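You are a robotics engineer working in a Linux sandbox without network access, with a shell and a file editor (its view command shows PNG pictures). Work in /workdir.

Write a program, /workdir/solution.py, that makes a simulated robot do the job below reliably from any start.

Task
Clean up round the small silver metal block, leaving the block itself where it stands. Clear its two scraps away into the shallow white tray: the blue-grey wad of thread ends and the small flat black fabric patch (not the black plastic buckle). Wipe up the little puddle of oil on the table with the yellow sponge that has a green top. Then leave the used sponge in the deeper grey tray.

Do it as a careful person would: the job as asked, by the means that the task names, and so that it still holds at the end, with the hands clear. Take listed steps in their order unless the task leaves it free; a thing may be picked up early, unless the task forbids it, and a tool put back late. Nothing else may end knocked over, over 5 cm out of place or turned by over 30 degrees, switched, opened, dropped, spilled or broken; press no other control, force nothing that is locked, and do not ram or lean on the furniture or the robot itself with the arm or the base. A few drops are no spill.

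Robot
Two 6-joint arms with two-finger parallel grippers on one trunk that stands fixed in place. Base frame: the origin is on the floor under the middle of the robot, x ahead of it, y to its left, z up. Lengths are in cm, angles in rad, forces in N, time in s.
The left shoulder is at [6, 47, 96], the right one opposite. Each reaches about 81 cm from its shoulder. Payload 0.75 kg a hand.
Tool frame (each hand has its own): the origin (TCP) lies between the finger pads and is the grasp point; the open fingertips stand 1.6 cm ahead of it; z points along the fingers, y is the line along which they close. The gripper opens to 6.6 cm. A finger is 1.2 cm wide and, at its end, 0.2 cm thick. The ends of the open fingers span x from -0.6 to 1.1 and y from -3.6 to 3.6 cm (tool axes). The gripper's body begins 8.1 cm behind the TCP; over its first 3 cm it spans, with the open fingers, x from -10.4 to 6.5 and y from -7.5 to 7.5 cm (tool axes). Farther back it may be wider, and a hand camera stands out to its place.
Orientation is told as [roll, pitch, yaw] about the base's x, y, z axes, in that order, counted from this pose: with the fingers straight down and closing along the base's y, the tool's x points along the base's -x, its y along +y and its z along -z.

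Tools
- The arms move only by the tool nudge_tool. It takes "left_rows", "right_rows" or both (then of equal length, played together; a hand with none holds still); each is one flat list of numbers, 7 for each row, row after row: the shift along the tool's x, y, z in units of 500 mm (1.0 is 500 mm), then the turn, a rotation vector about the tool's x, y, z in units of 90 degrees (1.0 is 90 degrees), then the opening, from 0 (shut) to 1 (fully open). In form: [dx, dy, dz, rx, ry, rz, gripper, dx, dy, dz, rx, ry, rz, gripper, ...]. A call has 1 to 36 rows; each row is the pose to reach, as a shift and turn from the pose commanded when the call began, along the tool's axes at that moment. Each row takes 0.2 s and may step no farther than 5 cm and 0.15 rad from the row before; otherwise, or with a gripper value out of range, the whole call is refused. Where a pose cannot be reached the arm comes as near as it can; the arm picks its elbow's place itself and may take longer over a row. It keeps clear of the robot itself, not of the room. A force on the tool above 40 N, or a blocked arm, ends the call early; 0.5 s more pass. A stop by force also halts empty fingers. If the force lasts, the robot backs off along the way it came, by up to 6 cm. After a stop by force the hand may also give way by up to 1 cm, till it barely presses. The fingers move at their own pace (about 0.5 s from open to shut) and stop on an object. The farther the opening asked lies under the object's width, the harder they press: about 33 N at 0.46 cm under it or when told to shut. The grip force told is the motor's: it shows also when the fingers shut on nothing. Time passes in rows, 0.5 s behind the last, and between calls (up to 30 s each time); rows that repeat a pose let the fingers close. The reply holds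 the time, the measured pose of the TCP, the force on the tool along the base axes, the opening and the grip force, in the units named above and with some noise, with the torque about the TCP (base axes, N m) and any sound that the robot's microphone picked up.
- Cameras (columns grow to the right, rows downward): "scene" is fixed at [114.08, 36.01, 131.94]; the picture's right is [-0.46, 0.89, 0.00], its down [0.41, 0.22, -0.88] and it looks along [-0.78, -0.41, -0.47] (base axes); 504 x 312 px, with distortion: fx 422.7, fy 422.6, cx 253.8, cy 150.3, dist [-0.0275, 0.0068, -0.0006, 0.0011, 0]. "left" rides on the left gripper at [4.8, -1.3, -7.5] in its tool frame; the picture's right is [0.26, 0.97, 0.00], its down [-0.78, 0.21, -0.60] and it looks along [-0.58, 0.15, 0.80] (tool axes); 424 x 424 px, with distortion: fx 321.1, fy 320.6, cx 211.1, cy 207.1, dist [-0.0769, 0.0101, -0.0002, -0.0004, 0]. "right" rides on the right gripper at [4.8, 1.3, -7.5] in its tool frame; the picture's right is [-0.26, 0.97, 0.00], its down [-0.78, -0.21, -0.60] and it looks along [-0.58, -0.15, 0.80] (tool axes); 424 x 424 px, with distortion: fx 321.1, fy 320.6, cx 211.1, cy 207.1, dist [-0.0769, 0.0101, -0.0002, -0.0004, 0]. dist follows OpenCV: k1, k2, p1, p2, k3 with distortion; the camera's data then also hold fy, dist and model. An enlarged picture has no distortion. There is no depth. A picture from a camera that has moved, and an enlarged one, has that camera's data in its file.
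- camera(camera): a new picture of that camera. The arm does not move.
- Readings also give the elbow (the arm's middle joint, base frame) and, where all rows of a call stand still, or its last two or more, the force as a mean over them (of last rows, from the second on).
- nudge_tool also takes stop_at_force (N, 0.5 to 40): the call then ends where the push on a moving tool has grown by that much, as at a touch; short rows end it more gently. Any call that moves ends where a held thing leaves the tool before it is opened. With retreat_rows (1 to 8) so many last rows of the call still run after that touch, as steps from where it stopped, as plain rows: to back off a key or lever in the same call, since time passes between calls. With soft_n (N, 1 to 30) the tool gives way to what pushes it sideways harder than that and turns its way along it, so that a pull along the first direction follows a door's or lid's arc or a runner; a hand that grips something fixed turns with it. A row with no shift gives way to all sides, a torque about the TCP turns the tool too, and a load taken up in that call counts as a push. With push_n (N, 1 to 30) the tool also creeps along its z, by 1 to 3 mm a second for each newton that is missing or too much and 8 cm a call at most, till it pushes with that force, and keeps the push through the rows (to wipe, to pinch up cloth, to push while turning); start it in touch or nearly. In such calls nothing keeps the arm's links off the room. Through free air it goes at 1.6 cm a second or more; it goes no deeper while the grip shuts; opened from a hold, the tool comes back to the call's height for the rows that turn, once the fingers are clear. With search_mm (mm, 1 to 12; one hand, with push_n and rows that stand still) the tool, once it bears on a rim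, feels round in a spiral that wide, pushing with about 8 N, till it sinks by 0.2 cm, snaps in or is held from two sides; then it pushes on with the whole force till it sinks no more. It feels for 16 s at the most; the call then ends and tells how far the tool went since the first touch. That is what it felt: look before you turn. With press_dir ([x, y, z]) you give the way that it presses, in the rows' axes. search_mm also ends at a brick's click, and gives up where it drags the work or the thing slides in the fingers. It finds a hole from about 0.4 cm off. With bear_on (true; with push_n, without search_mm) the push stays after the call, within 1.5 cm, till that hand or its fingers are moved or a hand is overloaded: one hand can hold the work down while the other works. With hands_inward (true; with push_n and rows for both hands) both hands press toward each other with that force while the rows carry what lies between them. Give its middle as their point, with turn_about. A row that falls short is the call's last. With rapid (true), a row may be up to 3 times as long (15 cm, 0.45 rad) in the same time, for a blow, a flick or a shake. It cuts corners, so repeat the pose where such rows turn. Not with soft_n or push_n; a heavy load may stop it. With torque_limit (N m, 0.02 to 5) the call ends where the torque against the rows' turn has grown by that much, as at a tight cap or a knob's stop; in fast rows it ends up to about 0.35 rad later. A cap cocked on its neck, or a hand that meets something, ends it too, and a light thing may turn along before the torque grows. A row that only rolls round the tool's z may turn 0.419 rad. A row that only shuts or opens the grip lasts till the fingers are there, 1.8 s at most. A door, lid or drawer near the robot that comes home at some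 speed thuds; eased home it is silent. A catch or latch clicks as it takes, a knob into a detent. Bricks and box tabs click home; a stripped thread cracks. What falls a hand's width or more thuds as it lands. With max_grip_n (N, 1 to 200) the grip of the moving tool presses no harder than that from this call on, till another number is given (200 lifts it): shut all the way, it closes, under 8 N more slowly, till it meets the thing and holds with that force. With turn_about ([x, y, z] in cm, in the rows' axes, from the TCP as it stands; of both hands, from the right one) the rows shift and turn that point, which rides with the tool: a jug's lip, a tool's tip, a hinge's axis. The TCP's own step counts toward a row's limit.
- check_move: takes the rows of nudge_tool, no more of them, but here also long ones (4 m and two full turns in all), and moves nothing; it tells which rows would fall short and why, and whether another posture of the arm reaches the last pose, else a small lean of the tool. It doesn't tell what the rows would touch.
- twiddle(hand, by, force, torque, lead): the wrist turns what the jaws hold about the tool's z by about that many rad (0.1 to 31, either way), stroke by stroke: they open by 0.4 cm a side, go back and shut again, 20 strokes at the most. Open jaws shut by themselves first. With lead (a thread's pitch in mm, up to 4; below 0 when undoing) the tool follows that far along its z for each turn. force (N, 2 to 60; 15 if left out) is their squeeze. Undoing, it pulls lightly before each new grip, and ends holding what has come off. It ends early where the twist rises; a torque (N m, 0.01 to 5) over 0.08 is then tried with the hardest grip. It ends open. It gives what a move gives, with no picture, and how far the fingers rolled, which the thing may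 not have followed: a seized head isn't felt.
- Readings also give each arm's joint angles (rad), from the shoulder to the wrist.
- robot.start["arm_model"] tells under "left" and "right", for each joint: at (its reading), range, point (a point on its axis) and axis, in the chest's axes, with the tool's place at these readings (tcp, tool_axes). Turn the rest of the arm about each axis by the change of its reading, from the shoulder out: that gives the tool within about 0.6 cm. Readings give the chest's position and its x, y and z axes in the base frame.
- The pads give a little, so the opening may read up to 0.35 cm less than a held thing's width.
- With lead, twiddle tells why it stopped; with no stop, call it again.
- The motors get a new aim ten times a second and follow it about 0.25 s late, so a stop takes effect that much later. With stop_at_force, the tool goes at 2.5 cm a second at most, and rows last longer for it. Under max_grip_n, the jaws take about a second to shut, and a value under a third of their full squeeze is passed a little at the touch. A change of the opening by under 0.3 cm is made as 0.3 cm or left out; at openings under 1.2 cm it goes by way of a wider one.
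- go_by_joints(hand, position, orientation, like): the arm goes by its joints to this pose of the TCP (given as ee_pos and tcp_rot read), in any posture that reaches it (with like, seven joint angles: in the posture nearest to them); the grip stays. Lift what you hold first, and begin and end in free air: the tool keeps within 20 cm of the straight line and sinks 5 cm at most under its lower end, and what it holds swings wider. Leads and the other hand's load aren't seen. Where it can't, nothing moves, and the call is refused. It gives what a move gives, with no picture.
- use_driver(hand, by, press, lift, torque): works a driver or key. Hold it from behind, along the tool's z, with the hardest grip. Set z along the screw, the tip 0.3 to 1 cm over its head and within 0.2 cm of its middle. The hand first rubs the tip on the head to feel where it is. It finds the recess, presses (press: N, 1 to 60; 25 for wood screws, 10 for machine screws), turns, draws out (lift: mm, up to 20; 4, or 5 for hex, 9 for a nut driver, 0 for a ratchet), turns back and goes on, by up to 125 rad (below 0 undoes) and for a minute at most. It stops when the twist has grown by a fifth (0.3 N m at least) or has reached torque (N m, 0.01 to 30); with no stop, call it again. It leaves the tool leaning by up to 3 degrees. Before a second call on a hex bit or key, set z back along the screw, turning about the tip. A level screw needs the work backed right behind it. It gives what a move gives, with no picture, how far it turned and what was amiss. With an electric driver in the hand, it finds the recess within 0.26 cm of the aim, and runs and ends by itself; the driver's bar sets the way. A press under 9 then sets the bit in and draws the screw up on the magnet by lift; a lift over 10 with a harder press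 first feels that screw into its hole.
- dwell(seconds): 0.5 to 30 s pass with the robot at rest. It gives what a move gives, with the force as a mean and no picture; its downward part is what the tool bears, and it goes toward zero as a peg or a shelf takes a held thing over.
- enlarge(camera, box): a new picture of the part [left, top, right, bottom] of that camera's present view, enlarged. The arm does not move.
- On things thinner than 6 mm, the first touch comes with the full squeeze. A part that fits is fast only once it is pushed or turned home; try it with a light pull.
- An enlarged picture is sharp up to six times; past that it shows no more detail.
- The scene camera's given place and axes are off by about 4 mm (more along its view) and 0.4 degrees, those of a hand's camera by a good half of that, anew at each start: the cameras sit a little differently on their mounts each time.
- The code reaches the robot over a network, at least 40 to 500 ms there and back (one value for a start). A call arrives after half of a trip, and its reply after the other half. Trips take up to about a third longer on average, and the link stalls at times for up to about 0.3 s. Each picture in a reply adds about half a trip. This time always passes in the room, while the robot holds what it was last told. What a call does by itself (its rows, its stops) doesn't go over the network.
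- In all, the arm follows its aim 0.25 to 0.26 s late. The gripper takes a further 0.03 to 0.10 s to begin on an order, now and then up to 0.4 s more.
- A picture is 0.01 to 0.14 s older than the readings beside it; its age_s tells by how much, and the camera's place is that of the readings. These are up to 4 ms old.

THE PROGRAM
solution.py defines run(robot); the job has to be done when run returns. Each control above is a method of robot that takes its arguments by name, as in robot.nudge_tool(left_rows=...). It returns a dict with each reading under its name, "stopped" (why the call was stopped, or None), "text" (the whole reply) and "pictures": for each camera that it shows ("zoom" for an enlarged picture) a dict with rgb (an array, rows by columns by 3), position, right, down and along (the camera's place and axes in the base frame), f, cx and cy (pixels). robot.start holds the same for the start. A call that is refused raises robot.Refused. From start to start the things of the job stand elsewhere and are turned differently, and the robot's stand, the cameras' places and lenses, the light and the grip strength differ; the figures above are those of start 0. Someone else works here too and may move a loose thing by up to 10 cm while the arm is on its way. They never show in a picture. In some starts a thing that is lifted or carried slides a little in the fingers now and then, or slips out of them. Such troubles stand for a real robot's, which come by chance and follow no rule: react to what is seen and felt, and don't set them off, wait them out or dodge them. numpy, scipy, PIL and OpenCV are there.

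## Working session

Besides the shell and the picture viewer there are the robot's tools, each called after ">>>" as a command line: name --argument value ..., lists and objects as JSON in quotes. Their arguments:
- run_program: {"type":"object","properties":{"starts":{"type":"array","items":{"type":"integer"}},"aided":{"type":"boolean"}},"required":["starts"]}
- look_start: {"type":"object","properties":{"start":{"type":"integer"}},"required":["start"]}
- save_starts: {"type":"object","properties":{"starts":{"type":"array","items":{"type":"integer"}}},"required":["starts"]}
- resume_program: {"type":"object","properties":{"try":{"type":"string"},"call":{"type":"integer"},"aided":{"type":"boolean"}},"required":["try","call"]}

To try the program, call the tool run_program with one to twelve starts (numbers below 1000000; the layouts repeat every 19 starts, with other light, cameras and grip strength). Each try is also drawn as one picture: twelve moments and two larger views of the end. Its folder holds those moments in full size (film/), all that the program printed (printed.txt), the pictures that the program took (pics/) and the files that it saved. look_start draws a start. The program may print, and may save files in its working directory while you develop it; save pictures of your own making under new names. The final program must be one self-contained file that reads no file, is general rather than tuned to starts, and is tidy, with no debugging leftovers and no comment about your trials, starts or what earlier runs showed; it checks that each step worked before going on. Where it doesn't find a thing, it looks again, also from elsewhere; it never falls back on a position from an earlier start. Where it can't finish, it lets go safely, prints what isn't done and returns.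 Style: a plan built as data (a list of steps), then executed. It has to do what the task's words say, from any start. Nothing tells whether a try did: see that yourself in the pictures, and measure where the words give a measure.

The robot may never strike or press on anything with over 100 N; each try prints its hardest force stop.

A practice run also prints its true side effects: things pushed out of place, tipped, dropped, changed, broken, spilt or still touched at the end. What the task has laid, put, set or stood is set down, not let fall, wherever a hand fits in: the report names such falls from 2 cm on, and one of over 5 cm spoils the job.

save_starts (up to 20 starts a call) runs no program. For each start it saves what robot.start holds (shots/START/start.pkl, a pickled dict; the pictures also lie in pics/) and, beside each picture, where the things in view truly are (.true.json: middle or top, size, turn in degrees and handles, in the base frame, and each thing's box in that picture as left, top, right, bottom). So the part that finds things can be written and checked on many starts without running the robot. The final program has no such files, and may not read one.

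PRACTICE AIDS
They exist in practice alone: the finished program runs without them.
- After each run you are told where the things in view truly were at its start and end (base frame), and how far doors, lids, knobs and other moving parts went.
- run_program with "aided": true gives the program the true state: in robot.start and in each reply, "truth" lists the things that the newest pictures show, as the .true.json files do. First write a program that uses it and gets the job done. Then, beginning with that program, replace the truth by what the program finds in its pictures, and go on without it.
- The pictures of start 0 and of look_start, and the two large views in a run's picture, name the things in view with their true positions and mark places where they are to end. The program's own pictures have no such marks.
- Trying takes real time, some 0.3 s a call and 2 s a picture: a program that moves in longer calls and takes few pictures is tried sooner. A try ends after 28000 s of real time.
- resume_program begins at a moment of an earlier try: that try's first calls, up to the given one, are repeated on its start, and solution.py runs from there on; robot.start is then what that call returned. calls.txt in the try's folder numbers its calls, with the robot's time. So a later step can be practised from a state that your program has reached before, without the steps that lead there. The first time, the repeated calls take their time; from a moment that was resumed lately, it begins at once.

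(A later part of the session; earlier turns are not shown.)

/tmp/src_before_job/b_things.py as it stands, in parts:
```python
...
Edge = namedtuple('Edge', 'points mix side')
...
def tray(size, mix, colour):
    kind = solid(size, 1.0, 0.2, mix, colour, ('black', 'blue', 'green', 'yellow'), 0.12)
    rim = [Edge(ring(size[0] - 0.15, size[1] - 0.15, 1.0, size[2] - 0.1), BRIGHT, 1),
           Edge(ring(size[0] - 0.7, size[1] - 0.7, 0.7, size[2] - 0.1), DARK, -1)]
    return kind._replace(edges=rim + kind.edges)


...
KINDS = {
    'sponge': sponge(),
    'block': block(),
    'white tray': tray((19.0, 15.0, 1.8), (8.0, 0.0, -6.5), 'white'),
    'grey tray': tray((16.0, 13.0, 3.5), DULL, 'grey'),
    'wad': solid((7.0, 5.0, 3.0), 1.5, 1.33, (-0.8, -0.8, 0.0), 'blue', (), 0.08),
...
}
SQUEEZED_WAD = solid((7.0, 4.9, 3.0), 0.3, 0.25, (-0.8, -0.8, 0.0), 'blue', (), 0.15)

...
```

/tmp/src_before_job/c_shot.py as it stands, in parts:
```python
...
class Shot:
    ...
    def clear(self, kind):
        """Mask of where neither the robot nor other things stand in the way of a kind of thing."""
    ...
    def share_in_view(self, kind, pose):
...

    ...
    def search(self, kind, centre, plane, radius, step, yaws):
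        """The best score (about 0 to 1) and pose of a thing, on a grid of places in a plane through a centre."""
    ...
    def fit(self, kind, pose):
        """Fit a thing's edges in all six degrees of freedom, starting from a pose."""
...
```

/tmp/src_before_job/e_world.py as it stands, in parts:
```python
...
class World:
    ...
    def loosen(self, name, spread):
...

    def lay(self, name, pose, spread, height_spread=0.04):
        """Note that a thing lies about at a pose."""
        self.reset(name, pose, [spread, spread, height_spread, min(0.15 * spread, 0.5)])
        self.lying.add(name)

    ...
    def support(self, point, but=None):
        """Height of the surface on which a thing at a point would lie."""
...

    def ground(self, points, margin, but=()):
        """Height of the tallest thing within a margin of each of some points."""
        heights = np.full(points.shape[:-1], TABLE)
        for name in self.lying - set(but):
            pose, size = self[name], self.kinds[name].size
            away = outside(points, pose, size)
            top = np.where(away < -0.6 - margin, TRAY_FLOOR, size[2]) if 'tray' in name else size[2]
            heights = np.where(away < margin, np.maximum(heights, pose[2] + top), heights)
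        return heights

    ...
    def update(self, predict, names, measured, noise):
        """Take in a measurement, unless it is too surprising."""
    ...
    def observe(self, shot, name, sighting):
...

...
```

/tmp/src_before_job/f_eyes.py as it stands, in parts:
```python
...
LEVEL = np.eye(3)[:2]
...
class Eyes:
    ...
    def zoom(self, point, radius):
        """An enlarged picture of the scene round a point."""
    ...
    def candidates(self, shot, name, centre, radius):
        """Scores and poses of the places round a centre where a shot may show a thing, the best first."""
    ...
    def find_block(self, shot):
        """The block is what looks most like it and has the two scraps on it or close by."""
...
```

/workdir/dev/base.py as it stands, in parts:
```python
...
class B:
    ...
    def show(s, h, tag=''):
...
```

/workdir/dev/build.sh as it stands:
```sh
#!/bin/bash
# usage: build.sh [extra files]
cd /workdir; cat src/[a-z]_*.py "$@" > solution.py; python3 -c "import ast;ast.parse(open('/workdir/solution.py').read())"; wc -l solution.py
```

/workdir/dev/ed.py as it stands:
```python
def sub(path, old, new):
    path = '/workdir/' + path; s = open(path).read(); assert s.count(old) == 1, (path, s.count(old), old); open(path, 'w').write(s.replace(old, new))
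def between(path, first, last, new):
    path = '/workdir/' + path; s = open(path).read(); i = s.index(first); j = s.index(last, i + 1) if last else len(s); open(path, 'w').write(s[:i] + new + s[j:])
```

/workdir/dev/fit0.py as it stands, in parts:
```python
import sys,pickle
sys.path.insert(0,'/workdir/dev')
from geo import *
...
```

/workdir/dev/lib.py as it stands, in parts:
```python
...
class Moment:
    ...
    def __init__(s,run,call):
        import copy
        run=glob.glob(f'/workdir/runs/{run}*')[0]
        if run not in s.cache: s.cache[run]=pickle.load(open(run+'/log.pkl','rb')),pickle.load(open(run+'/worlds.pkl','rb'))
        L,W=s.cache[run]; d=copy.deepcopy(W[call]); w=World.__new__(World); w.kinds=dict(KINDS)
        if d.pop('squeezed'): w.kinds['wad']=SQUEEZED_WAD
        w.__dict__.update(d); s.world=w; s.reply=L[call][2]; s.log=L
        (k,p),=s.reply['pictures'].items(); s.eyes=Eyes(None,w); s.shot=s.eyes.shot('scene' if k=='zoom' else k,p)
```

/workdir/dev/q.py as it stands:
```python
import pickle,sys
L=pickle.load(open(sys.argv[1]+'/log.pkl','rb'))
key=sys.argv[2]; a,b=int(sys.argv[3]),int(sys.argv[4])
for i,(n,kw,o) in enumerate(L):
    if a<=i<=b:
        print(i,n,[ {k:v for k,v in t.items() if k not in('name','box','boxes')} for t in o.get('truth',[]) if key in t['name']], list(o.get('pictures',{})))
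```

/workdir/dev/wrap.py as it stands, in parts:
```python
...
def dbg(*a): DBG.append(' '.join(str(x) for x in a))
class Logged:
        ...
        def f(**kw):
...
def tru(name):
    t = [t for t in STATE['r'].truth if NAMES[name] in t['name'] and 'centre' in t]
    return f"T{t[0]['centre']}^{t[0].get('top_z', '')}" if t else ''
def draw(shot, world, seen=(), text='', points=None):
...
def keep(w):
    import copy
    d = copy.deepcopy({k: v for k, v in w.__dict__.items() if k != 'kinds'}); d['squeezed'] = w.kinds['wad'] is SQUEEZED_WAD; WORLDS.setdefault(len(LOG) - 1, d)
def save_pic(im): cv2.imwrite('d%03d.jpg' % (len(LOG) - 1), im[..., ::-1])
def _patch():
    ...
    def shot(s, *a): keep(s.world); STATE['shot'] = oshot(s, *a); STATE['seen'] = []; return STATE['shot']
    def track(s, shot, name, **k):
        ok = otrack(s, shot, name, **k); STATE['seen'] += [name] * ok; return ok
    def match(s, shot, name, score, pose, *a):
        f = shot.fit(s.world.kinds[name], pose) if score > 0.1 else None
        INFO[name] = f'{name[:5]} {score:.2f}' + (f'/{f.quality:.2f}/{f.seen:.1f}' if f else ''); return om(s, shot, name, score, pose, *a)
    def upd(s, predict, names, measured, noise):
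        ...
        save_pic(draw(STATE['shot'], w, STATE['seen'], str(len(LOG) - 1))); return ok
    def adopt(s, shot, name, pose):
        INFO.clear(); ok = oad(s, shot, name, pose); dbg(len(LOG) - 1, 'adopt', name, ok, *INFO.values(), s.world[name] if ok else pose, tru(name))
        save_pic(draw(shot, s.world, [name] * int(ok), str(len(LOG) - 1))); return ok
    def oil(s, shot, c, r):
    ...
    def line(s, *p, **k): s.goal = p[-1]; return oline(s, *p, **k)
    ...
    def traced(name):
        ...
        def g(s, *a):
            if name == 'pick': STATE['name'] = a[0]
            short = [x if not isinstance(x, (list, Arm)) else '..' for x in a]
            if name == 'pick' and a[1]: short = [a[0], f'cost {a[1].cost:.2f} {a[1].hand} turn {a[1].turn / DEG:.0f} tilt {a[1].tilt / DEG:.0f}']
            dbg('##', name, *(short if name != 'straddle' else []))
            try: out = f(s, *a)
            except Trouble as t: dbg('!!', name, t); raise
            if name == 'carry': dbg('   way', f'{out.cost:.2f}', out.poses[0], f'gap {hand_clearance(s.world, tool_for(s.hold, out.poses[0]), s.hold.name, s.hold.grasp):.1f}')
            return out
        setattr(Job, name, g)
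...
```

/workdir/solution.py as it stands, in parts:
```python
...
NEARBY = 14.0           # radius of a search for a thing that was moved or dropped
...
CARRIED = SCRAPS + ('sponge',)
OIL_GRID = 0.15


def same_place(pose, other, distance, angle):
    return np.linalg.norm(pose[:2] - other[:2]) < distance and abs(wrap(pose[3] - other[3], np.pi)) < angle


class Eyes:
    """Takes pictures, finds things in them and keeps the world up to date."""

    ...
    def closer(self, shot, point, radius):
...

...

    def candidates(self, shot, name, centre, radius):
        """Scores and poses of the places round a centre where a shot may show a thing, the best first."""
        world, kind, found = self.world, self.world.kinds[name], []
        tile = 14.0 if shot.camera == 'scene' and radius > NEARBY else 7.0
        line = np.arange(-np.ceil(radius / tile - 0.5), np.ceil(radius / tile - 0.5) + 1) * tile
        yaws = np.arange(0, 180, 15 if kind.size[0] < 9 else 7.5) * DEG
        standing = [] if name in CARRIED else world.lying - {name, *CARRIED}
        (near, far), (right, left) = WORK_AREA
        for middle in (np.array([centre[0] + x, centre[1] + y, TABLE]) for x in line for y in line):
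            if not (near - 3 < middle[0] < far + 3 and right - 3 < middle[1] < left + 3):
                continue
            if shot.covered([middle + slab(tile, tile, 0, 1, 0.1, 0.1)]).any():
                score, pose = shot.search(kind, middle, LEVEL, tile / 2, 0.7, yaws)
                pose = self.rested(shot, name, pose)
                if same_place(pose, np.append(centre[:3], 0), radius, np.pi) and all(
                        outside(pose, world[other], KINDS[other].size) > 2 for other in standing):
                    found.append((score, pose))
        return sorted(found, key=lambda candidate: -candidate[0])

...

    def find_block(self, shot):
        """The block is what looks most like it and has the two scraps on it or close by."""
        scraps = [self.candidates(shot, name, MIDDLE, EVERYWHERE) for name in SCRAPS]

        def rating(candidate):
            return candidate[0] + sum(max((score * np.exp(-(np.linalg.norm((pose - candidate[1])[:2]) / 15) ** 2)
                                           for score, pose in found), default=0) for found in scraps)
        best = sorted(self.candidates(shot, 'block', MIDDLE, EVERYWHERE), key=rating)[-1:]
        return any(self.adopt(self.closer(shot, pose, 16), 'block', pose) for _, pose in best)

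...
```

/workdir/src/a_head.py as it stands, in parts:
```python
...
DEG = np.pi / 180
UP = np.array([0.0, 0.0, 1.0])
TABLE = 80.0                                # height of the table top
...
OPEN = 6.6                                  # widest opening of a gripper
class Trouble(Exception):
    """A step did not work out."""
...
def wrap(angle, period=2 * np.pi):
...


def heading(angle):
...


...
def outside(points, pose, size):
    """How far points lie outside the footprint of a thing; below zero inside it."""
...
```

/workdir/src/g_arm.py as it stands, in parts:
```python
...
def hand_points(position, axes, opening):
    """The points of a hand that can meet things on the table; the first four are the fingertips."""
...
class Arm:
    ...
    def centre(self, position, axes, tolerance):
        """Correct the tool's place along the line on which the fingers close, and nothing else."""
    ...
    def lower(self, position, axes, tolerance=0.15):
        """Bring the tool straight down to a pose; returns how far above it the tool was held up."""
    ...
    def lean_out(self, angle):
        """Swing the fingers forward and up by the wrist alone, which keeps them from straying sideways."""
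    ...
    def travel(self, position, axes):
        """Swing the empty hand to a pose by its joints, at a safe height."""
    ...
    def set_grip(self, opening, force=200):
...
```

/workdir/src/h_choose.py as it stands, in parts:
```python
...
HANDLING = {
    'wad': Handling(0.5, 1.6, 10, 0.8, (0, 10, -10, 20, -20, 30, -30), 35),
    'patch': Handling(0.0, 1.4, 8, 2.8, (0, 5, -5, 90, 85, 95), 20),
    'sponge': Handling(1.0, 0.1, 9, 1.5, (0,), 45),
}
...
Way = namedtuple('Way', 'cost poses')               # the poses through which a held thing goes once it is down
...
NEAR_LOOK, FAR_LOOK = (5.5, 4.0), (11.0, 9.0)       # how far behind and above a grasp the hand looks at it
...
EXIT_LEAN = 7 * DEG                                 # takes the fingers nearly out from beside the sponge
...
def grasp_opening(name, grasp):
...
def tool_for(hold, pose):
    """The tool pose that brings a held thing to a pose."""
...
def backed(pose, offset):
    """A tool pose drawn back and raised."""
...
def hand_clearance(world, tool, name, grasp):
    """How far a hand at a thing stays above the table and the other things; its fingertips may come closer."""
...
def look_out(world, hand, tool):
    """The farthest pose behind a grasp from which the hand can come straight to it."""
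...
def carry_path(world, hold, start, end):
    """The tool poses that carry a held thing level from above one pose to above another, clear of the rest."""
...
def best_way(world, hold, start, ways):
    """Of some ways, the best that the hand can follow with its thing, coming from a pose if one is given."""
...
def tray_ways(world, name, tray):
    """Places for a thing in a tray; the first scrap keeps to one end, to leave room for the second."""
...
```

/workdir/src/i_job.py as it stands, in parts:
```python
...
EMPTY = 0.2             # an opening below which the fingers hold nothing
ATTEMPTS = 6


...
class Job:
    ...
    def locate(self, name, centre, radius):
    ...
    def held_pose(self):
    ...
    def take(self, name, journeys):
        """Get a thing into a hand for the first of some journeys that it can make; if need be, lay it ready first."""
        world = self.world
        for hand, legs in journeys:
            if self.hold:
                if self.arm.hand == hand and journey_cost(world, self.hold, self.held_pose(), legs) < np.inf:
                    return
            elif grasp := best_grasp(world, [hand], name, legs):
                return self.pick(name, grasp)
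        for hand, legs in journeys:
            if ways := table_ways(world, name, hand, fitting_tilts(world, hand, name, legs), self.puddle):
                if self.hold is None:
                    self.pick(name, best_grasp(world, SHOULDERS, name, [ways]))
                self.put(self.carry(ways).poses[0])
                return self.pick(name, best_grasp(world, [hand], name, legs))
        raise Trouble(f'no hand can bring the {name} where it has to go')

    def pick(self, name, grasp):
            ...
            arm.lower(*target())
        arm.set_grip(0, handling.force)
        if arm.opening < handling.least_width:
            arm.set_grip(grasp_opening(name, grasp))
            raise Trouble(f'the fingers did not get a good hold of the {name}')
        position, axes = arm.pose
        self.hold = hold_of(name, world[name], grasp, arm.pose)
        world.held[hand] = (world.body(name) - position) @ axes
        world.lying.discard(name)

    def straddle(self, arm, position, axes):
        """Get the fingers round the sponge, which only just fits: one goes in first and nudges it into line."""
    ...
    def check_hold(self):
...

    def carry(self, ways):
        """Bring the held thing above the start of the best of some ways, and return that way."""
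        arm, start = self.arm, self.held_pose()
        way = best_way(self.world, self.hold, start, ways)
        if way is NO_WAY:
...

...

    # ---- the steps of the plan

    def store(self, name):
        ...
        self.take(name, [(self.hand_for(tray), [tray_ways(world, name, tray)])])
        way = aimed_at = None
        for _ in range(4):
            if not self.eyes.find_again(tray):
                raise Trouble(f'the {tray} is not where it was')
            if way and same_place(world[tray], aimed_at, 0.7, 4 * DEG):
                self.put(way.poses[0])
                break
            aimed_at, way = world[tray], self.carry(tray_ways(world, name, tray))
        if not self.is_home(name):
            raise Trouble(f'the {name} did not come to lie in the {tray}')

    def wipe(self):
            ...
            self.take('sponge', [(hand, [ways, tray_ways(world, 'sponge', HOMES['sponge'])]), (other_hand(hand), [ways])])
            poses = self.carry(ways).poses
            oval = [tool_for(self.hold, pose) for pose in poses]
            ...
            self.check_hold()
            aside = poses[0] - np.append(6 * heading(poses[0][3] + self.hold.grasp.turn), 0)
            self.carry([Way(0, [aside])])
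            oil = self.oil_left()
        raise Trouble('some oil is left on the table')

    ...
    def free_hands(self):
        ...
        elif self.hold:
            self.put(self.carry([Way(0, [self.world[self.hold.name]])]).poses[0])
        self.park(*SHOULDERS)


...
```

```bash
cd /workdir && cat > /tmp/e3.py <<'E'
import sys; sys.path.insert(0,'/workdir/dev')
from ed import *
sub('src/b_things.py', "    return kind._replace(edges=rim + kind.edges)\n",
"    return kind._replace(edges=rim + kind.edges, spots=np.vstack([kind.spots, kind.spots * [1.5, 1.5, 1]]))\n")
sub('src/b_things.py', "SQUEEZED_WAD = ", """SPONGE_IN_TRAY = KINDS['sponge']._replace(edges=[Edge(KINDS['sponge'].edges[1].points, (-2.4, 2.6, -0.2), 0)])
SQUEEZED_WAD = """)
between('src/f_eyes.py', "    def match(", "    def candidates(", '''    def match(self, shot, name, demand, score, pose):
        """The sighting that a search's result leads to, if it is good enough."""
        sighting = shot.fit(self.world.kinds[name], pose) if score > 0.25 else None
        return sighting if sighting and sighting.quality > demand.quality and sighting.seen > demand.seen else None

    def track(self, shot, name, demand):
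        """Whether a shot shows a thing about where it is thought to be."""
        world = self.world
        kind, pose = world.kinds[name], world[name]
        if shot.share_in_view(kind, pose) < demand.seen:
            return False
        across = np.linalg.svd((pose[:3] - shot.position)[None])[2][1:]
        doubt = world.doubt(shot, name)
        radius = np.clip(3 * np.sqrt(np.linalg.eigvalsh(across @ doubt[:3, :3] @ across.T)[-1]), demand.radius, 8.0)
        turns = np.arange(1, 2 + min(int(np.sqrt(doubt[5, 5]) / (2 * DEG)), 12)) * 5 * DEG
        yaws = pose[3] + np.concatenate([[0], turns, -turns])
        sighting = self.match(shot, name, demand,
                              *shot.search(kind, pose[:3], across, radius, max(0.25, radius / 14), yaws))
        if sighting is None:
            return False
        world.loosen(name, [0.03, 0.03, 0, 0.2 * DEG])
        if world.observe(shot, name, sighting):
            return True
        world.loosen(name, [1.0, 1.0, 0.05, 10 * DEG])
        return world.observe(shot, name, sighting)

    def look(self, hand, name=None):
        """Learn where a hand is from what its camera shows, and tell whether it shows one thing in its place."""
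        shot = self.take(hand)
        for other in KINDS:
            if other != name and other in self.world.lying:
                self.track(shot, other, LANDMARK)
        return name in self.world.lying and self.track(shot, name, TARGET)

''')
between('src/f_eyes.py', "    def adopt(", "    def find_block(", '''    def sight(self, shot, name, pose):
        """The sighting of a thing near a pose, turned any way, if a shot has one."""
        kind = self.world.kinds[name]
        pose = shot.search(kind, pose[:3], LEVEL, 3.0, 0.4, np.arange(0, 180, 4) * DEG)[1]
        yaws = pose[3] + np.arange(-4, 5, 2) * DEG
        return self.match(shot, name, FIND, *shot.search(kind, pose[:3], LEVEL, 0.8, 0.2, yaws))

    def adopt(self, shot, name, poses):
        """Look closely at some poses and take the one that shows a thing best for its place; tell if any does."""
        sightings = []
        for pose in poses:
            close = self.closer(shot, pose, 8 + KINDS[name].size[0] / 2)
            if sighting := self.sight(close, name, pose):
                sightings.append((sighting, close))
                if sighting.quality > CERTAIN.quality:
                    break
        if not sightings:
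            return False
        sighting, close = max(sightings, key=lambda pair: pair[0].quality)
        self.world.lay(name, sighting.pose, 4.0)
        return self.world.observe(close, name, sighting)

    def find(self, shot, name, centre, radius):
        """Whether a shot shows a thing anywhere round a centre."""
        return self.adopt(shot, name, [pose for score, pose in self.candidates(shot, name, centre, radius)[:3]
                                       if score > 0.3])

    def find_again(self, name):
        """Whether the scene shows a thing in its place or near it."""
        pose, half = self.world[name], KINDS[name].size[0] / 2
        self.world.jostle(name, 0.2)
        return (self.track(self.zoom(pose, 8 + half), name, CERTAIN)
                or self.find(self.zoom(pose, NEARBY + half), name, pose, NEARBY))

''')
sub('src/f_eyes.py', """        return any(self.adopt(self.closer(shot, pose, 16), 'block', pose) for _, pose in best)""",
"""        return self.adopt(shot, 'block', [pose for _, pose in best])""")
sub('src/f_eyes.py', "OIL_GRID = 0.15\n", """OIL_GRID = 0.15

# What is asked of a sighting: how far round a place to search at least, and the shares that match and that show.
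Demand = namedtuple('Demand', 'radius quality seen')
TARGET = Demand(2.5, 0.55, 0.15)
LANDMARK = Demand(1.0, 0.7, 0.3)
FIND = Demand(0.8, 0.6, 0.3)
CERTAIN = Demand(1.0, 0.88, 0.3)
""")
sub('src/e_world.py', "    def lay(self,", '''    def jostle(self, name, spread):
        """Note that a thing may have shifted a little."""
        self.loosen(name, [spread, spread, 0, 0.1 * spread])

    def lay(self,''')
sub('src/e_world.py', "    def ground(self,", '''    def touch(self, point):
        """Note that fingers have been at work at a point."""
        for name in self.lying - {'block'}:
            if outside(point, self[name], KINDS[name].size) < 5:
                self.jostle(name, 0.6)

    def ground(self,''')
sub('src/i_job.py', "        world.lying.discard(name)\n", "        world.lying.discard(name)\n        world.touch(position)\n")
between('src/i_job.py', "    def carry(self, ways):", "    # ---- the steps of the plan", '''    def carry(self, pose):
        """Bring the held thing above a pose."""
        arm, path = self.arm, carry_path(self.world, self.hold, self.held_pose(), pose)
        for _ in range(3):
            if arm.pose[0][2] < path[0][0][2] - 0.3:
                arm.line(path[0], step=1.0)
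                self.check_hold()
        arm.line(path[-1])
        self.check_hold()

    def carry_to_best(self, ways):
        """Bring the held thing above the start of the best of some ways, and return that way's poses."""
        poses = best_way(self.world, self.hold, self.held_pose(), ways).poses
        if not poses:
            raise Trouble(f'there is no place within reach for the {self.hold.name}')
        self.carry(poses[0])
        return poses

    def put(self, pose):
        """Set the held thing down at a pose, let go and make sure that it lies there."""
        arm, name = self.arm, self.hold.name
        position, axes = tool_for(self.hold, pose)
        position += max(0, pose[2] + TIP_ROOM - hand_points(position, axes, OPEN)[:4, 2].min()) * UP
        arm.line((position + 1.2 * UP, axes), step=1.0)
        arm.lower(position, axes, 0.2)
        self.check_hold()
        self.let_go()
        arm.travel(*backed((position, axes), FAR_LOOK))
        if not self.eyes.find_again(name):
            self.locate(name, pose, NEARBY)

    def let_go(self):
        arm, (name, grasp, _) = self.arm, self.hold
        self.note_release()
        arm.set_grip(grasp_opening(name, grasp))
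        if name == 'sponge':
            arm.lean_out(EXIT_LEAN)
        arm.line(backed(arm.pose, (0, KINDS[name].size[2] - HANDLING[name].gap + 1)), step=0.7)
        self.eyes.look(arm.hand, name)

    def note_release(self):
        """From now on the held thing is taken to lie under the hand."""
        world, name, pose = self.world, self.hold.name, self.held_pose()
        pose[2] = world.support(pose)
        if name == 'wad':
            world.kinds[name] = SQUEEZED_WAD
        if name == 'sponge':
            world.kinds[name] = SPONGE_IN_TRAY if pose[2] > TABLE else KINDS[name]
        world.touch(pose)
        world.lay(name, pose, 0.7)
        del world.held[self.hold.grasp.hand]
        self.hold = None

''')
sub('src/i_job.py', "arm.travel(*backed((position, axes), FAR_LOOK))", "arm.travel(*look_out(self.world, arm.hand, (position, axes)))")
sub('src/i_job.py', "self.put(self.carry(ways).poses[0])", "self.put(self.carry_to_best(ways)[0])")
sub('src/i_job.py', """        way = aimed_at = None
""", """        place = aimed_at = None
""")
sub('src/i_job.py', """            if way and same_place(world[tray], aimed_at, 0.7, 4 * DEG):
                self.put(way.poses[0])
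                break
            aimed_at, way = world[tray], self.carry(tray_ways(world, name, tray))
""", """            if place is not None and same_place(world[tray], aimed_at, 0.7, 4 * DEG):
                self.put(place)
                break
            aimed_at, place = world[tray], self.carry_to_best(tray_ways(world, name, tray))[0]
""")
sub('src/i_job.py', "poses = self.carry(ways).poses", "poses = self.carry_to_best(ways)")
sub('src/i_job.py', """            aside = poses[0] - np.append(6 * heading(poses[0][3] + self.hold.grasp.turn), 0)
            self.carry([Way(0, [aside])])
""", """            self.carry(poses[0] - np.append(ASIDE * heading(poses[0][3] + self.hold.grasp.turn), 0))
""")
sub('src/i_job.py', "            self.put(self.carry([Way(0, [self.world[self.hold.name]])]).poses[0])\n", "            self.carry(self.world[self.hold.name])\n            self.put(self.world[self.hold.name])\n")
sub('src/i_job.py', "ATTEMPTS = 6\n", """TIP_ROOM = 0.7          # under the fingertips as they open, so that they do not drag a tray along
ASIDE = 11.0            # how far the sponge is drawn back to show what it has wiped
ATTEMPTS = 6
""")
# wrapper
sub('dev/wrap.py', "def track(s, shot, name, **k):\n        ok = otrack(s, shot, name, **k); STATE['seen'] += [name] * ok; return ok",
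"""def track(s, shot, name, d):
        if d is CERTAIN: INFO.clear()
        ok = otrack(s, shot, name, d); STATE['seen'] += [name] * ok
        if d is CERTAIN:
            dbg(len(LOG) - 1, 'again', name, ok, *INFO.values(), s.world[name], tru(name)); save_pic(draw(shot, s.world, [name] * int(ok), str(len(LOG) - 1)))
        return ok""")
sub('dev/wrap.py', "def match(s, shot, name, score, pose, *a):", "def match(s, shot, name, d, score, pose):")
sub('dev/wrap.py', "INFO[name] = f'{name[:5]} {score:.2f}' + (f'/{f.quality:.2f}/{f.seen:.1f}' if f else ''); return om(s, shot, name, score, pose, *a)",
 "INFO[name] = INFO.get(name, name[:5]) + f' {score:.2f}' + (f'/{f.quality:.2f}/{f.seen:.1f}' if f else ''); return om(s, shot, name, d, score, pose)")
sub('dev/wrap.py', "s.world[name] if ok else pose, tru(name))\n        save_pic(draw(shot,", "s.world[name] if ok else pose, tru(name))\n        save_pic(draw(STATE['shot'],")
sub('dev/wrap.py', "if name == 'carry': dbg('   way', f'{out.cost:.2f}', out.poses[0], f'gap {hand_clearance(s.world, tool_for(s.hold, out.poses[0]), s.hold.name, s.hold.grasp):.1f}')\n            ", "")
sub('dev/wrap.py', "d['squeezed'] = w.kinds['wad'] is SQUEEZED_WAD;", "d['squeezed'] = w.kinds['wad'] is SQUEEZED_WAD; d['intray'] = w.kinds['sponge'] is SPONGE_IN_TRAY;")
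sub('dev/wrap.py', "and 'centre' in t]", "and 'centre' in t] or [t for t in STATE['r'].truth if name in t['name'] and 'centre' in t]")
sub('dev/wrap.py', """^{t[0].get('top_z', '')}" if""", """y{t[0].get('yaw', '')}t{t[0].get('tilt', '')}" if""")
sub('dev/lib.py', "        w.__dict__.update(d)", "        if d.pop('intray',0): w.kinds['sponge']=SPONGE_IN_TRAY\n        w.__dict__.update(d)")
E
python3 /tmp/e3.py && dev/build.sh dev/wrap.py; python3 - <<'E'
import pickle
L=pickle.load(open('/workdir/runs/009_start2/log.pkl','rb'))
for t in L[0][2]['truth']: print(t)
for t in L[102][2]['truth']: print(t)
E
```

```text
1516 solution.py
{'name': 'wad of thread ends', 'centre': [64.8, -9.0, 83.7], 'size': [7.0, 5.0, 3.0], 'yaw': 0.0, 'tilt': 0, 'foot_top_z': [82.2, 85.2]}
{'name': 'drip tray', 'top': [60.4, -32.1, 80.3], 'size': [17.8, 13.8], 'yaw': 8.0}
{'name': 'hook patch', 'centre': [58.5, -9.0, 82.5], 'size': [5.0, 4.0, 0.6], 'yaw': 0.0, 'tilt': 0, 'foot_top_z': [82.2, 82.8]}
{'name': 'sponge', 'centre': [45.4, -0.8, 81.6], 'corners': [[42.3, 3.6, 80.3], [40.1, -2.0, 80.3], [48.5, -5.2, 82.9], [50.7, 0.4, 80.3]], 'top_z': 83.2}
{'name': 'empty grey tray', 'top': [50.0, 22.6, 80.3], 'size': [11.8, 14.8], 'yaw': 162.0}
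{'name': 'empty grey tray', 'centre': [50.0, 22.6, 81.7], 'size': [13.0, 16.0, 3.5], 'yaw': 162.0, 'tilt': 0, 'foot_top_z': [80.0, 83.5]}
{'name': 'silica gel cassette', 'centre': [62.0, -9.0, 81.1], 'size': [12.0, 7.0, 2.2], 'yaw': 0.0, 'tilt': 0, 'foot_top_z': [80.0, 82.2]}
{'name': 'drip tray', 'centre': [60.4, -32.1, 80.9], 'size': [19.0, 15.0, 1.8], 'yaw': 8.0, 'tilt': 0, 'foot_top_z': [80.0, 81.8]}
{'name': 'wad of thread ends', 'centre': [57.8, -32.1, 81.9], 'corners': [[56.8, -28.4, 81.9], [55.2, -35.0, 81.9], [58.7, -35.9, 81.9], [60.3, -29.3, 81.9]], 'top_z': 83.3}
{'name': 'drip tray', 'top': [59.1, -31.7, 80.3], 'size': [17.8, 13.8], 'yaw': 8.0}
{'name': 'hook patch', 'centre': [63.9, -35.0, 80.7], 'size': [5.0, 4.0, 0.6], 'yaw': -29.0, 'tilt': 0, 'foot_top_z': [80.4, 81.0]}
{'name': 'sponge', 'centre': [56.7, 4.6, 83.6], 'size': [9.5, 6.5, 3.2], 'yaw': -20.0, 'tilt': 1, 'foot_top_z': [81.9, 85.2]}
{'name': 'empty grey tray', 'top': [50.0, 22.6, 80.3], 'size': [11.8, 14.8], 'yaw': 162.0}
{'name': 'silica gel cassette', 'centre': [61.9, -9.6, 81.1], 'size': [12.0, 7.0, 2.2], 'yaw': -2.0, 'tilt': 0, 'foot_top_z': [80.0, 82.2]}
{'name': 'empty grey tray', 'centre': [50.0, 22.6, 81.7], 'size': [13.0, 16.0, 3.5], 'yaw': 162.0, 'tilt': 0, 'foot_top_z': [80.0, 83.5]}
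{'name': 'buckle', 'centre': [76.0, 12.0, 80.5], 'size': [7.2, 3.4, 1.1], 'yaw': 0.0, 'tilt': 0, 'foot_top_z': [80.0, 81.1]}
{'name': 'drip tray', 'centre': [59.1, -31.7, 80.9], 'size': [19.0, 15.0, 1.8], 'yaw': 8.0, 'tilt': 0, 'foot_top_z': [80.0, 81.8]}
```

```bash
cd /workdir && python3 dev/q.py runs/009_start2 'cassette' 22 62 | cut -c1-120 | awk '{k=$3$4$5$6$7$8$9$10$11$12; if(k!=p)print; p=k}'
```

```text
22 camera [{'centre': [62.0, -9.0, 81.1], 'size': [12.0, 7.0, 2.2], 'yaw': 0.0, 'tilt': 0, 'foot_top_z': [80.0, 82.2]}] 
26 nudge_tool [{'centre': [62.0, -9.6, 81.1], 'size': [12.0, 7.0, 2.2], 'yaw': -2.0, 'tilt': 0, 'foot_top_z': [80.0, 82.
28 enlarge [{'centre': [62.0, -9.7, 81.1], 'size': [12.0, 7.0, 2.2], 'yaw': -2.0, 'tilt': 0, 'foot_top_z': [80.0, 82.2]}
29 nudge_tool [{'centre': [61.9, -9.8, 81.1], 'size': [12.0, 7.0, 2.2], 'yaw': -1.0, 'tilt': 0, 'foot_top_z': [80.0, 82.
55 nudge_tool [{'centre': [62.0, -9.6, 81.1], 'size': [12.0, 7.0, 2.2], 'yaw': -2.0, 'tilt': 0, 'foot_top_z': [80.0, 82.
58 nudge_tool [{'centre': [61.9, -9.6, 81.1], 'size': [12.0, 7.0, 2.2], 'yaw': -2.0, 'tilt': 0, 'foot_top_z': [80.0, 82.
```

```bash
cd /workdir && sed -i "s/'wad': Handling(0.5,/'wad': Handling(0.9,/" src/h_choose.py && dev/build.sh dev/wrap.py
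```

```text
1516 solution.py
```

>>> run_program --starts '[0,7,8,11]' --aided true

```text
start 0: the program ran to its end; ended at 297 s after 164 calls; force stops 0; side effects: sponge on the floor; sponge is still touched; sponge was laid on the spill, not wiped over it; picture: runs/010_start0/film.png
truly, at the start (base frame, cm): wad of thread ends middle [64.8, -9.0, 83.7], turned 0.0 degrees; drip tray top [56.6, -31.6, 80.3], turned 99.0 degrees; hook patch middle [58.5, -9.0, 82.5], turned 0.0 degrees; sponge middle [44.1, -2.9, 81.6]; empty grey tray top [47.0, 24.8, 80.3], turned -74.0 degrees; empty grey tray middle [47.0, 24.8, 81.7], turned -74.0 degrees; drip tray middle [56.6, -31.6, 80.9], turned 99.0 degrees; silica gel cassette middle [62.0, -9.0, 81.1], turned 0.0 degrees
truly, at the end (base frame, cm): wad of thread ends middle [58.0, -35.2, 81.9]; drip tray top [56.6, -31.6, 80.3], turned 99.0 degrees; hook patch middle [53.7, -27.2, 80.7], turned -81.0 degrees; sponge middle [14.1, -22.4, 4.5], turned -85.0 degrees; empty grey tray top [47.0, 24.8, 80.3], turned -74.0 degrees; empty grey tray middle [47.0, 24.8, 81.7], turned -74.0 degrees; drip tray middle [56.6, -31.6, 80.9], turned 99.0 degrees
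truly, parts that move: first tote near latch turns from 0 (shut) to 75 (open) degrees: -0 at the start, -0 to -0 on the way, -0 at the end
Trying to wipe up the oil: the sponge was not found.
Trying to wipe up the oil: the sponge was not found.
Trying to wipe up the oil: the sponge was not found.
Trying to wipe up the oil: the sponge was not found.
Trying to wipe up the oil: the sponge was not found.
Trying to wipe up the oil: the sponge was not found.
Not done: wipe up the oil; put the sponge in the grey tray; check the work.

start 7: the program ran to its end; ended at 296 s after 154 calls; force stops 0; side effects: none; picture: runs/010_start7/film.png
truly, at the start (base frame, cm): wad of thread ends middle [64.8, -9.0, 83.7], turned 0.0 degrees; drip tray top [48.3, -28.5, 80.3], turned -118.0 degrees; hook patch middle [58.5, -9.0, 82.5], turned 0.0 degrees; sponge middle [47.4, -5.4, 81.6]; empty grey tray top [48.8, 20.9, 80.3], turned -12.0 degrees; empty grey tray middle [48.8, 20.9, 81.7], turned -12.0 degrees; drip tray middle [48.3, -28.5, 80.9], turned -118.0 degrees; silica gel cassette middle [62.0, -9.0, 81.1], turned 0.0 degrees
truly, at the end (base frame, cm): wad of thread ends middle [49.1, -24.5, 81.9]; drip tray top [48.3, -28.5, 80.3], turned -118.0 degrees; hook patch middle [44.6, -31.1, 80.7], turned -28.0 degrees; sponge middle [49.0, 21.0, 82.0], turned -101.0 degrees; empty grey tray top [48.8, 20.9, 80.3], turned -12.0 degrees; drip tray middle [48.3, -28.5, 80.9], turned -118.0 degrees; empty grey tray middle [48.8, 20.9, 81.7], turned -12.0 degrees
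truly, parts that move: first tote near latch turns from 0 (shut) to 75 (open) degrees: -0 at the start, -0 to -0 on the way, -0 at the end
The job is done.

start 8: the program ran to its end; ended at 260 s after 162 calls; force stops 0; side effects: none; picture: runs/010_start8/film.png
truly, at the start (base frame, cm): wad of thread ends middle [64.8, -14.0, 83.7], turned 0.0 degrees; drip tray top [55.3, -35.6, 80.3], turned 99.0 degrees; hook patch middle [58.5, -14.0, 82.5], turned 0.0 degrees; sponge middle [47.0, -10.3, 81.6]; empty grey tray top [46.0, 8.9, 80.3], turned -94.0 degrees; empty grey tray middle [46.0, 8.9, 81.7], turned -94.0 degrees; silica gel cassette middle [62.0, -14.0, 81.1], turned 0.0 degrees; drip tray middle [55.3, -35.6, 80.9], turned 99.0 degrees
truly, at the end (base frame, cm): wad of thread ends middle [55.1, -33.1, 81.9]; drip tray top [55.3, -35.6, 80.3], turned 99.0 degrees; hook patch middle [57.9, -40.3, 80.7], turned -71.0 degrees; sponge middle [46.3, 9.1, 82.0], turned 0.0 degrees; empty grey tray top [46.0, 8.9, 80.3], turned -94.0 degrees; empty grey tray middle [46.0, 8.9, 81.7], turned -94.0 degrees; drip tray middle [55.3, -35.6, 80.9], turned 99.0 degrees
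truly, parts that move: first tote near latch turns from 0 (shut) to 75 (open) degrees: -0 at the start, -0 to -0 on the way, -0 at the end
Trying to put the wad of thread ends in the white tray: the wad is not where it was.
The job is done.

start 11: the program ran to its end; ended at 360 s after 288 calls; force stops 1, the hardest at 40 N; side effects: none; picture: runs/010_start11/film.png
truly, at the start (base frame, cm): wad of thread ends middle [64.8, -9.0, 83.7], turned 0.0 degrees; drip tray top [46.3, -25.0, 80.3], turned -83.0 degrees; hook patch middle [58.5, -9.0, 82.5], turned 0.0 degrees; sponge middle [46.3, 2.5, 81.6]; empty grey tray top [54.8, 19.7, 80.3], turned 136.0 degrees; drip tray middle [46.3, -25.0, 80.9], turned -83.0 degrees; empty grey tray middle [54.8, 19.7, 81.7], turned 136.0 degrees; silica gel cassette middle [62.0, -9.0, 81.1], turned 0.0 degrees
truly, at the end (base frame, cm): wad of thread ends middle [44.7, -22.9, 81.9]; drip tray top [46.2, -25.9, 80.3], turned -83.0 degrees; hook patch middle [45.9, -32.3, 81.4], turned -26.0 degrees; sponge middle [55.3, 16.8, 83.4], turned 30.0 degrees; empty grey tray top [54.8, 19.7, 80.3], turned 136.0 degrees; drip tray middle [46.2, -25.9, 80.9], turned -83.0 degrees; empty grey tray middle [54.8, 19.7, 81.7], turned 136.0 degrees
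truly, parts that move: first tote near latch turns from 0 (shut) to 75 (open) degrees: -0 at the start, -0 to -0 on the way, -0 at the end
Trying to put the fabric patch in the white tray: the patch was not found.
Trying to wipe up the oil: the left arm was stopped: stopped in row 2 (left hand): the force on the tool passed its limit at 40 N (the readings are from after the stop); the commanded pose is now the measured one.
Trying to put the sponge in the grey tray: the sponge did not come to lie in the grey tray.
Trying to put the sponge in the grey tray: the sponge is not where it was.
Trying to put the sponge in the grey tray: the sponge is not where it was.
Trying to put the sponge in the grey tray: the sponge is not where it was.
Trying to put the sponge in the grey tray: the sponge is not where it was.
Trying to put the sponge in the grey tray: the sponge is not where it was.
Not done: put the sponge in the grey tray; check the work.
```

```bash
cd /workdir && cut -c1-200 runs/010_start0/dbg.txt | sed -n '/OIL/,$p' | head -120
```

```text
72 OIL 21.4 [60.62  3.44 80.  ]
73 OIL 23.4 [60.69  3.55 80.  ]
74 OIL 23.4 [60.69  3.54 80.  ]
## pick sponge cost 0.63 right turn 0 tilt 30
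75 t127 r 16 [ 37.2  -10.68  91.82]   F8 w 6.6 0.1 st 0.17 T[44.1, -2.9, 81.6]y-133.0t0 
76 look r sponge True spong 0.80/1.00/1.0 x2 rel [ 0.26  0.19 -0.07] [44.7  -2.6  80.    0.82] T[44.1, -2.9, 81.6]y-133.0t0
77 t129 r 5 [41.06 -6.47 87.38] err [0.11 0.18 0.44] F16 w 6.6 0.0 st 0.26 T[44.1, -2.9, 81.6]y-133.0t0 
78 look r sponge True spong 0.87/0.95/1.0 x1 rel [0.01 0.   0.07] [44.71 -2.6  80.    0.82] T[44.1, -2.9, 81.6]y-133.0t0
79 t131 r 7 [44.7  -2.62 86.21] err [ 0.   -0.    0.18] F21 w 6.6 0.0 st 0.04 T[44.1, -2.9, 81.6]y-133.0t0 
80 look r sponge True spong 0.62/1.00/0.4 x0 rel [ 0.   -0.01  0.  ] [44.71 -2.6  80.    0.82] T[44.1, -2.9, 81.6]y-133.0t0
## straddle
81 t133 r 4 [45.4 -3.1 86.8] err [0.07 0.11 0.03] F17 w 6.6 0.1 st 0.00 T[44.1, -2.9, 81.6]y-133.0t0 
82 t134 r 4 [45.37 -3.26 85.8 ] err [ 0.03 -0.05  0.2 ] F9 w 6.6 0.1 st 0.00 T[44.1, -2.9, 81.6]y-133.0t0 
83 t136 r 3 [45.28 -3.38 84.82] err [-0.06 -0.17 -0.46] F13 w 6.6 0.1 st 0.00 T[44.1, -2.9, 81.6]y-133.0t0 
84 t137 r 4 [44.79 -2.86 85.06] err [-0.11 -0.06 -0.21] F8 w 6.6 0.0 st 0.00 T[44.1, -2.9, 81.6]y-133.0t0 
85 t139 r 8 [44.34 -2.15 84.32] err [ 0.16 -0.01  0.09] F6 w 6.6 0.1 st 0.14 T[43.8, -2.6, 81.6]y-131.0t0 
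86 t140 r 4 [44.2  -2.09 83.07] err [ 0.02  0.05 -0.05] F8 w 6.6 0.2 st 0.21 T[43.7, -2.5, 81.6]y-131.0t0 
87 t143 r 3 [44.12 -2.03 83.01]   F6 w 4.56 5.8 st 0.21 T[43.5, -2.4, 81.6]y-131.0t0 
## carry [44.   -3.   80.    1.31]
88 t145 r 4 [44.27 -1.95 85.12] err [0.14 0.08 0.11] F10 w 4.28 5.6 st 0.08 T[43.7, -2.3, 83.4]y-131.0t0 
89 t148 r 10 [44.06 -2.68 85.31] err [0.05 0.29 0.3 ] F18 w 4.28 5.5 st 0.00 T[43.6, -3.1, 83.6]y-104.0t1 
## put [44.   -3.   80.    1.31]
90 t149 r 3 [43.97 -2.96 84.13] err [-0.04  0.01 -0.08] F3 w 4.28 5.7 st 0.00 T[43.5, -3.4, 82.4]y-104.0t1 
91 t151 r 4 [44.11 -2.92 83.29] err [0.1  0.05 0.28] F9 w 4.29 6.3 st 0.00 T[43.6, -3.4, 81.7]y-104.0t0 
92 t152 r 2 [44.06 -2.97 83.14] err [ 0.05 -0.01  0.13] F11 w 4.29 5.9 st 0.00 T[43.6, -3.4, 81.6]y-104.0t0 
## let_go
93 t153 r 3 [43.97 -3.11 82.89]   F7 w 6.6 0.1 st 0.00 T[43.5, -3.4, 81.6]y-104.0t0 
94 t155 r 6 [44.37 -1.29 83.99]   F6 w 6.58 0.0 st 0.07 T[43.4, -3.2, 81.6]y-103.0t0 
95 t157 r 6 [44.55 -1.18 87.45] err [0.18 0.11 0.26] F11 w 6.58 0.1 st 0.00 T[43.5, -3.0, 83.7]y-110.0t16 
96 look r sponge False grey  0.59/0.99/0.6 x1 | spong 0.27/0.53/0.4 rel [-0.1   0.05 -0.  ] [44.04 -3.01 80.    1.3 ] T[43.6, -3.0, 83.7]y-110.0t17
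97 t160 r 11 [ 41.11 -13.53  92.16]   F17 w 6.58 0.1 st 0.00 T[39.8, -15.5, 88.4]y-110.0t15 
98 again sponge False spong 0.05 [44.04 -3.01 80.    1.3 ] T[39.8, -15.5, 88.5]y-110.0t13
99 adopt sponge False [] T[39.8, -15.5, 88.4]y-110.0t15
## locate sponge [44.   -3.   80.    1.31] 14.0
100 t165 r 17 [ 24.2  -28.97 107.89]   F15 w 6.58 0.1 st 0.00 T[21.4, -30.2, 103.7]y-134.0t23 
101 adopt sponge False [] T[21.5, -30.3, 103.8]y-134.0t22
102 t170 l 21 [ 35.13   8.93 100.1 ]   F22 w 6.6 0.0 st 0.00 T[21.3, -30.3, 103.7]y-134.0t23 
103 look l None False spong 0.02 | block 0.44/0.70/1.0 x1 | white 0.64/0.82/0.7 x2 | wad 0.93/1.00/1.0 x0 | patch 0.95/1.00/1.0 x3
104 adopt sponge False [] T[21.3, -30.3, 103.7]y-135.0t23
105 t177 l 21 [ 24.14  28.87 107.87]   F14 w 6.6 0.1 st 0.00 T[21.3, -30.4, 103.7]y-135.0t23 
106 t180 r 17 [ 34.3  -14.29 100.06]   F18 w 6.58 0.0 st 0.00 T[14.1, -22.4, 4.5]y-85.0t138 
107 look r None False spong 0.03 | block 0.36/0.59/0.5 | grey  0.41/0.99/0.3 x1
108 adopt sponge False [] T[14.1, -22.4, 4.5]y-85.0t138
!! locate the sponge was not found
!! put the sponge was not found
## free_hands
109 t186 r 17 [ 24.14 -28.97 108.02]   F14 w 6.58 0.0 st 0.00 T[14.1, -22.4, 4.5]y-85.0t138 
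## look_round
110 again sponge False spong 0.05 [44.04 -3.01 80.    1.3 ] T[14.1, -22.4, 4.5]y-85.0t138
111 adopt sponge False [] T[14.1, -22.4, 4.5]y-85.0t138
## locate sponge [44.04 -3.01 80.    1.3 ] 14.0
112 adopt sponge False [] 
113 t193 l 21 [ 34.96   8.98 100.4 ]   F23 w 6.6 0.0 st 0.00  
114 look l None False spong 0.02 | block 0.43/0.70/1.0 x0 | white 0.62/0.84/0.7 x2 | wad 0.93/1.00/1.0 x1 | patch 0.95/1.00/1.0 x1
115 adopt sponge False [] T[14.1, -22.4, 4.5]y-85.0t138
116 t199 l 21 [ 23.96  28.78 107.88]   F15 w 6.6 0.0 st 0.00 T[14.1, -22.4, 4.5]y-85.0t138 
117 t203 r 17 [ 34.26 -14.34  99.91]   F16 w 6.58 0.1 st 0.00 T[14.1, -22.4, 4.5]y-85.0t138 
118 look r None False spong 0.04 | block 0.35/0.64/0.5 | grey  0.40/0.99/0.3
119 adopt sponge False [] T[14.1, -22.4, 4.5]y-85.0t138
!! locate the sponge was not found
!! look_round the sponge was not found
## free_hands
120 t208 r 17 [ 24.08 -28.97 107.96]   F12 w 6.58 0.1 st 0.00 T[14.1, -22.4, 4.5]y-85.0t138 
## look_round
121 again sponge False spong 0.05 [44.04 -3.01 80.    1.3 ] T[14.1, -22.4, 4.5]y-85.0t138
122 adopt sponge False [] T[14.1, -22.4, 4.5]y-85.0t138
## locate sponge [44.04 -3.01 80.    1.3 ] 14.0
123 adopt sponge False [] T[14.1, -22.4, 4.5]y-85.0t138
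124 t215 l 21 [ 35.08   8.93 100.36]   F20 w 6.6 0.0 st 0.00 T[14.1, -22.4, 4.5]y-85.0t138 
125 look l None False spong 0.02 | block 0.42/0.71/1.0 x0 | white 0.59/0.83/0.7 x2 | wad 0.93/1.00/1.0 x0 | patch 0.95/1.00/1.0 x1
126 adopt sponge False [] T[14.1, -22.4, 4.5]y-85.0t138
127 t221 l 21 [ 23.98  28.81 107.89]   F15 w 6.6 0.0 st 0.00 T[14.1, -22.4, 4.5]y-85.0t138 
128 t225 r 17 [ 34.37 -14.27  99.97]   F18 w 6.58 0.0 st 0.00 T[14.1, -22.4, 4.5]y-85.0t138 
129 look r None False spong 0.03 | block 0.35/0.52/0.5 | grey  0.39/0.99/0.3
130 adopt sponge False [] T[14.1, -22.4, 4.5]y-85.0t138
!! locate the sponge was not found
!! look_round the sponge was not found
## free_hands
131 t230 r 17 [ 23.98 -28.86 107.94]   F14 w 6.58 0.0 st 0.00 T[14.1, -22.4, 4.5]y-85.0t138 
## look_round
132 again sponge False spong 0.05 [44.04 -3.01 80.    1.3 ] T[14.1, -22.4, 4.5]y-85.0t138
133 adopt sponge False [] T[14.1, -22.4, 4.5]y-85.0t138
## locate sponge [44.04 -3.01 80.    1.3 ] 14.0
134 adopt sponge False [] T[14.1, -22.4, 4.5]y-85.0t138
135 t237 l 21 [ 35.24   8.92 100.28]   F24 w 6.6 0.0 st 0.00 T[14.1, -22.4, 4.5]y-85.0t138 
136 look l None False spong 0.02 | block 0.44/0.70/1.0 | white 0.65/0.82/0.7 x1 | wad 0.92/1.00/1.0 x0 | patch 0.95/1.00/1.0 x1
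137 adopt sponge False [] T[14.1, -22.4, 4.5]y-85.0t138
138 t243 l 21 [ 24.01  28.95 108.03]   F14 w 6.6 0.1 st 0.00 T[14.1, -22.4, 4.5]y-85.0t138 
139 t247 r 17 [ 34.17 -14.18 100.01]   F19 w 6.58 0.1 st 0.00 T[14.1, -22.4, 4.5]y-85.0t138 
140 look r None False spong 0.03 | block 0.34/0.53/0.5 | grey  0.44/0.97/0.3 x1
141 adopt sponge False [] T[14.1, -22.4, 4.5]y-85.0t138
!! locate the sponge was not found
!! look_round the sponge was not found
## free_hands
142 t252 r 17 [ 24.01 -29.06 108.08]   F14 w 6.58 0.2 st 0.00 T[14.1, -22.4, 4.5]y-85.0t138 
## look_round
143 again sponge False spong 0.05 [44.04 -3.01 80.    1.3 ] T[14.1, -22.4, 4.5]y-85.0t138
144 adopt sponge False [] T[14.1, -22.4, 4.5]y-85.0t138
## locate sponge [44.04 -3.01 80.    1.3 ] 14.0
145 adopt sponge False [] T[14.1, -22.4, 4.5]y-85.0t138
146 t259 l 21 [ 34.9    8.81 100.3 ]   F23 w 6.6 0.1 st 0.00 T[14.1, -22.4, 4.5]y-85.0t138 
147 look l None False spong 0.02 | block 0.43/0.70/1.0 | white 0.58/0.83/0.7 x1 | wad 0.93/1.00/1.0 x0 | patch 0.95/1.00/1.0 x0
148 adopt sponge False [] T[14.1, -22.4, 4.5]y-85.0t138
149 t265 l 21 [ 24.12  28.9  107.8 ]   F15 w 6.6 0.1 st 0.00 T[14.1, -22.4, 4.5]y-85.0t138 
150 t269 r 17 [ 34.39 -14.32  99.95]   F17 w 6.58 0.0 st 0.00 T[14.1, -22.4, 4.5]y-85.0t138 
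151 look r None False spong 0.04 | block 0.33/0.60/0.5
152 adopt sponge False [] T[14.1, -22.4, 4.5]y-85.0t138
!! locate the sponge was not found
!! look_round the sponge was not found
## free_hands
153 t274 r 17 [ 24.01 -28.83 107.95]   F12 w 6.58 0.1 st 0.00 T[14.1, -22.4, 4.5]y-85.0t138 
## look_round
154 again sponge False spong 0.05 [44.04 -3.01 80.    1.3 ] T[14.1, -22.4, 4.5]y-85.0t138
155 adopt sponge False [] T[14.1, -22.4, 4.5]y-85.0t138
## locate sponge [44.04 -3.01 80.    1.3 ] 14.0
156 adopt sponge False [] T[14.1, -22.4, 4.5]y-85.0t138
157 t281 l 21 [ 35.01   8.84 100.34]   F22 w 6.6 0.1 st 0.00 T[14.1, -22.4, 4.5]y-85.0t138 
158 look l None False spong 0.02 | block 0.43/0.71/1.0 x0 | white 0.68/0.82/0.7 x1 | wad 0.93/1.00/1.0 x0 | patch 0.95/1.00/1.0 x0
159 adopt sponge False [] T[14.1, -22.4, 4.5]y-85.0t138
160 t287 l 21 [ 24.    28.87 107.87]   F14 w 6.6 0.0 st 0.00 T[14.1, -22.4, 4.5]y-85.0t138 
```

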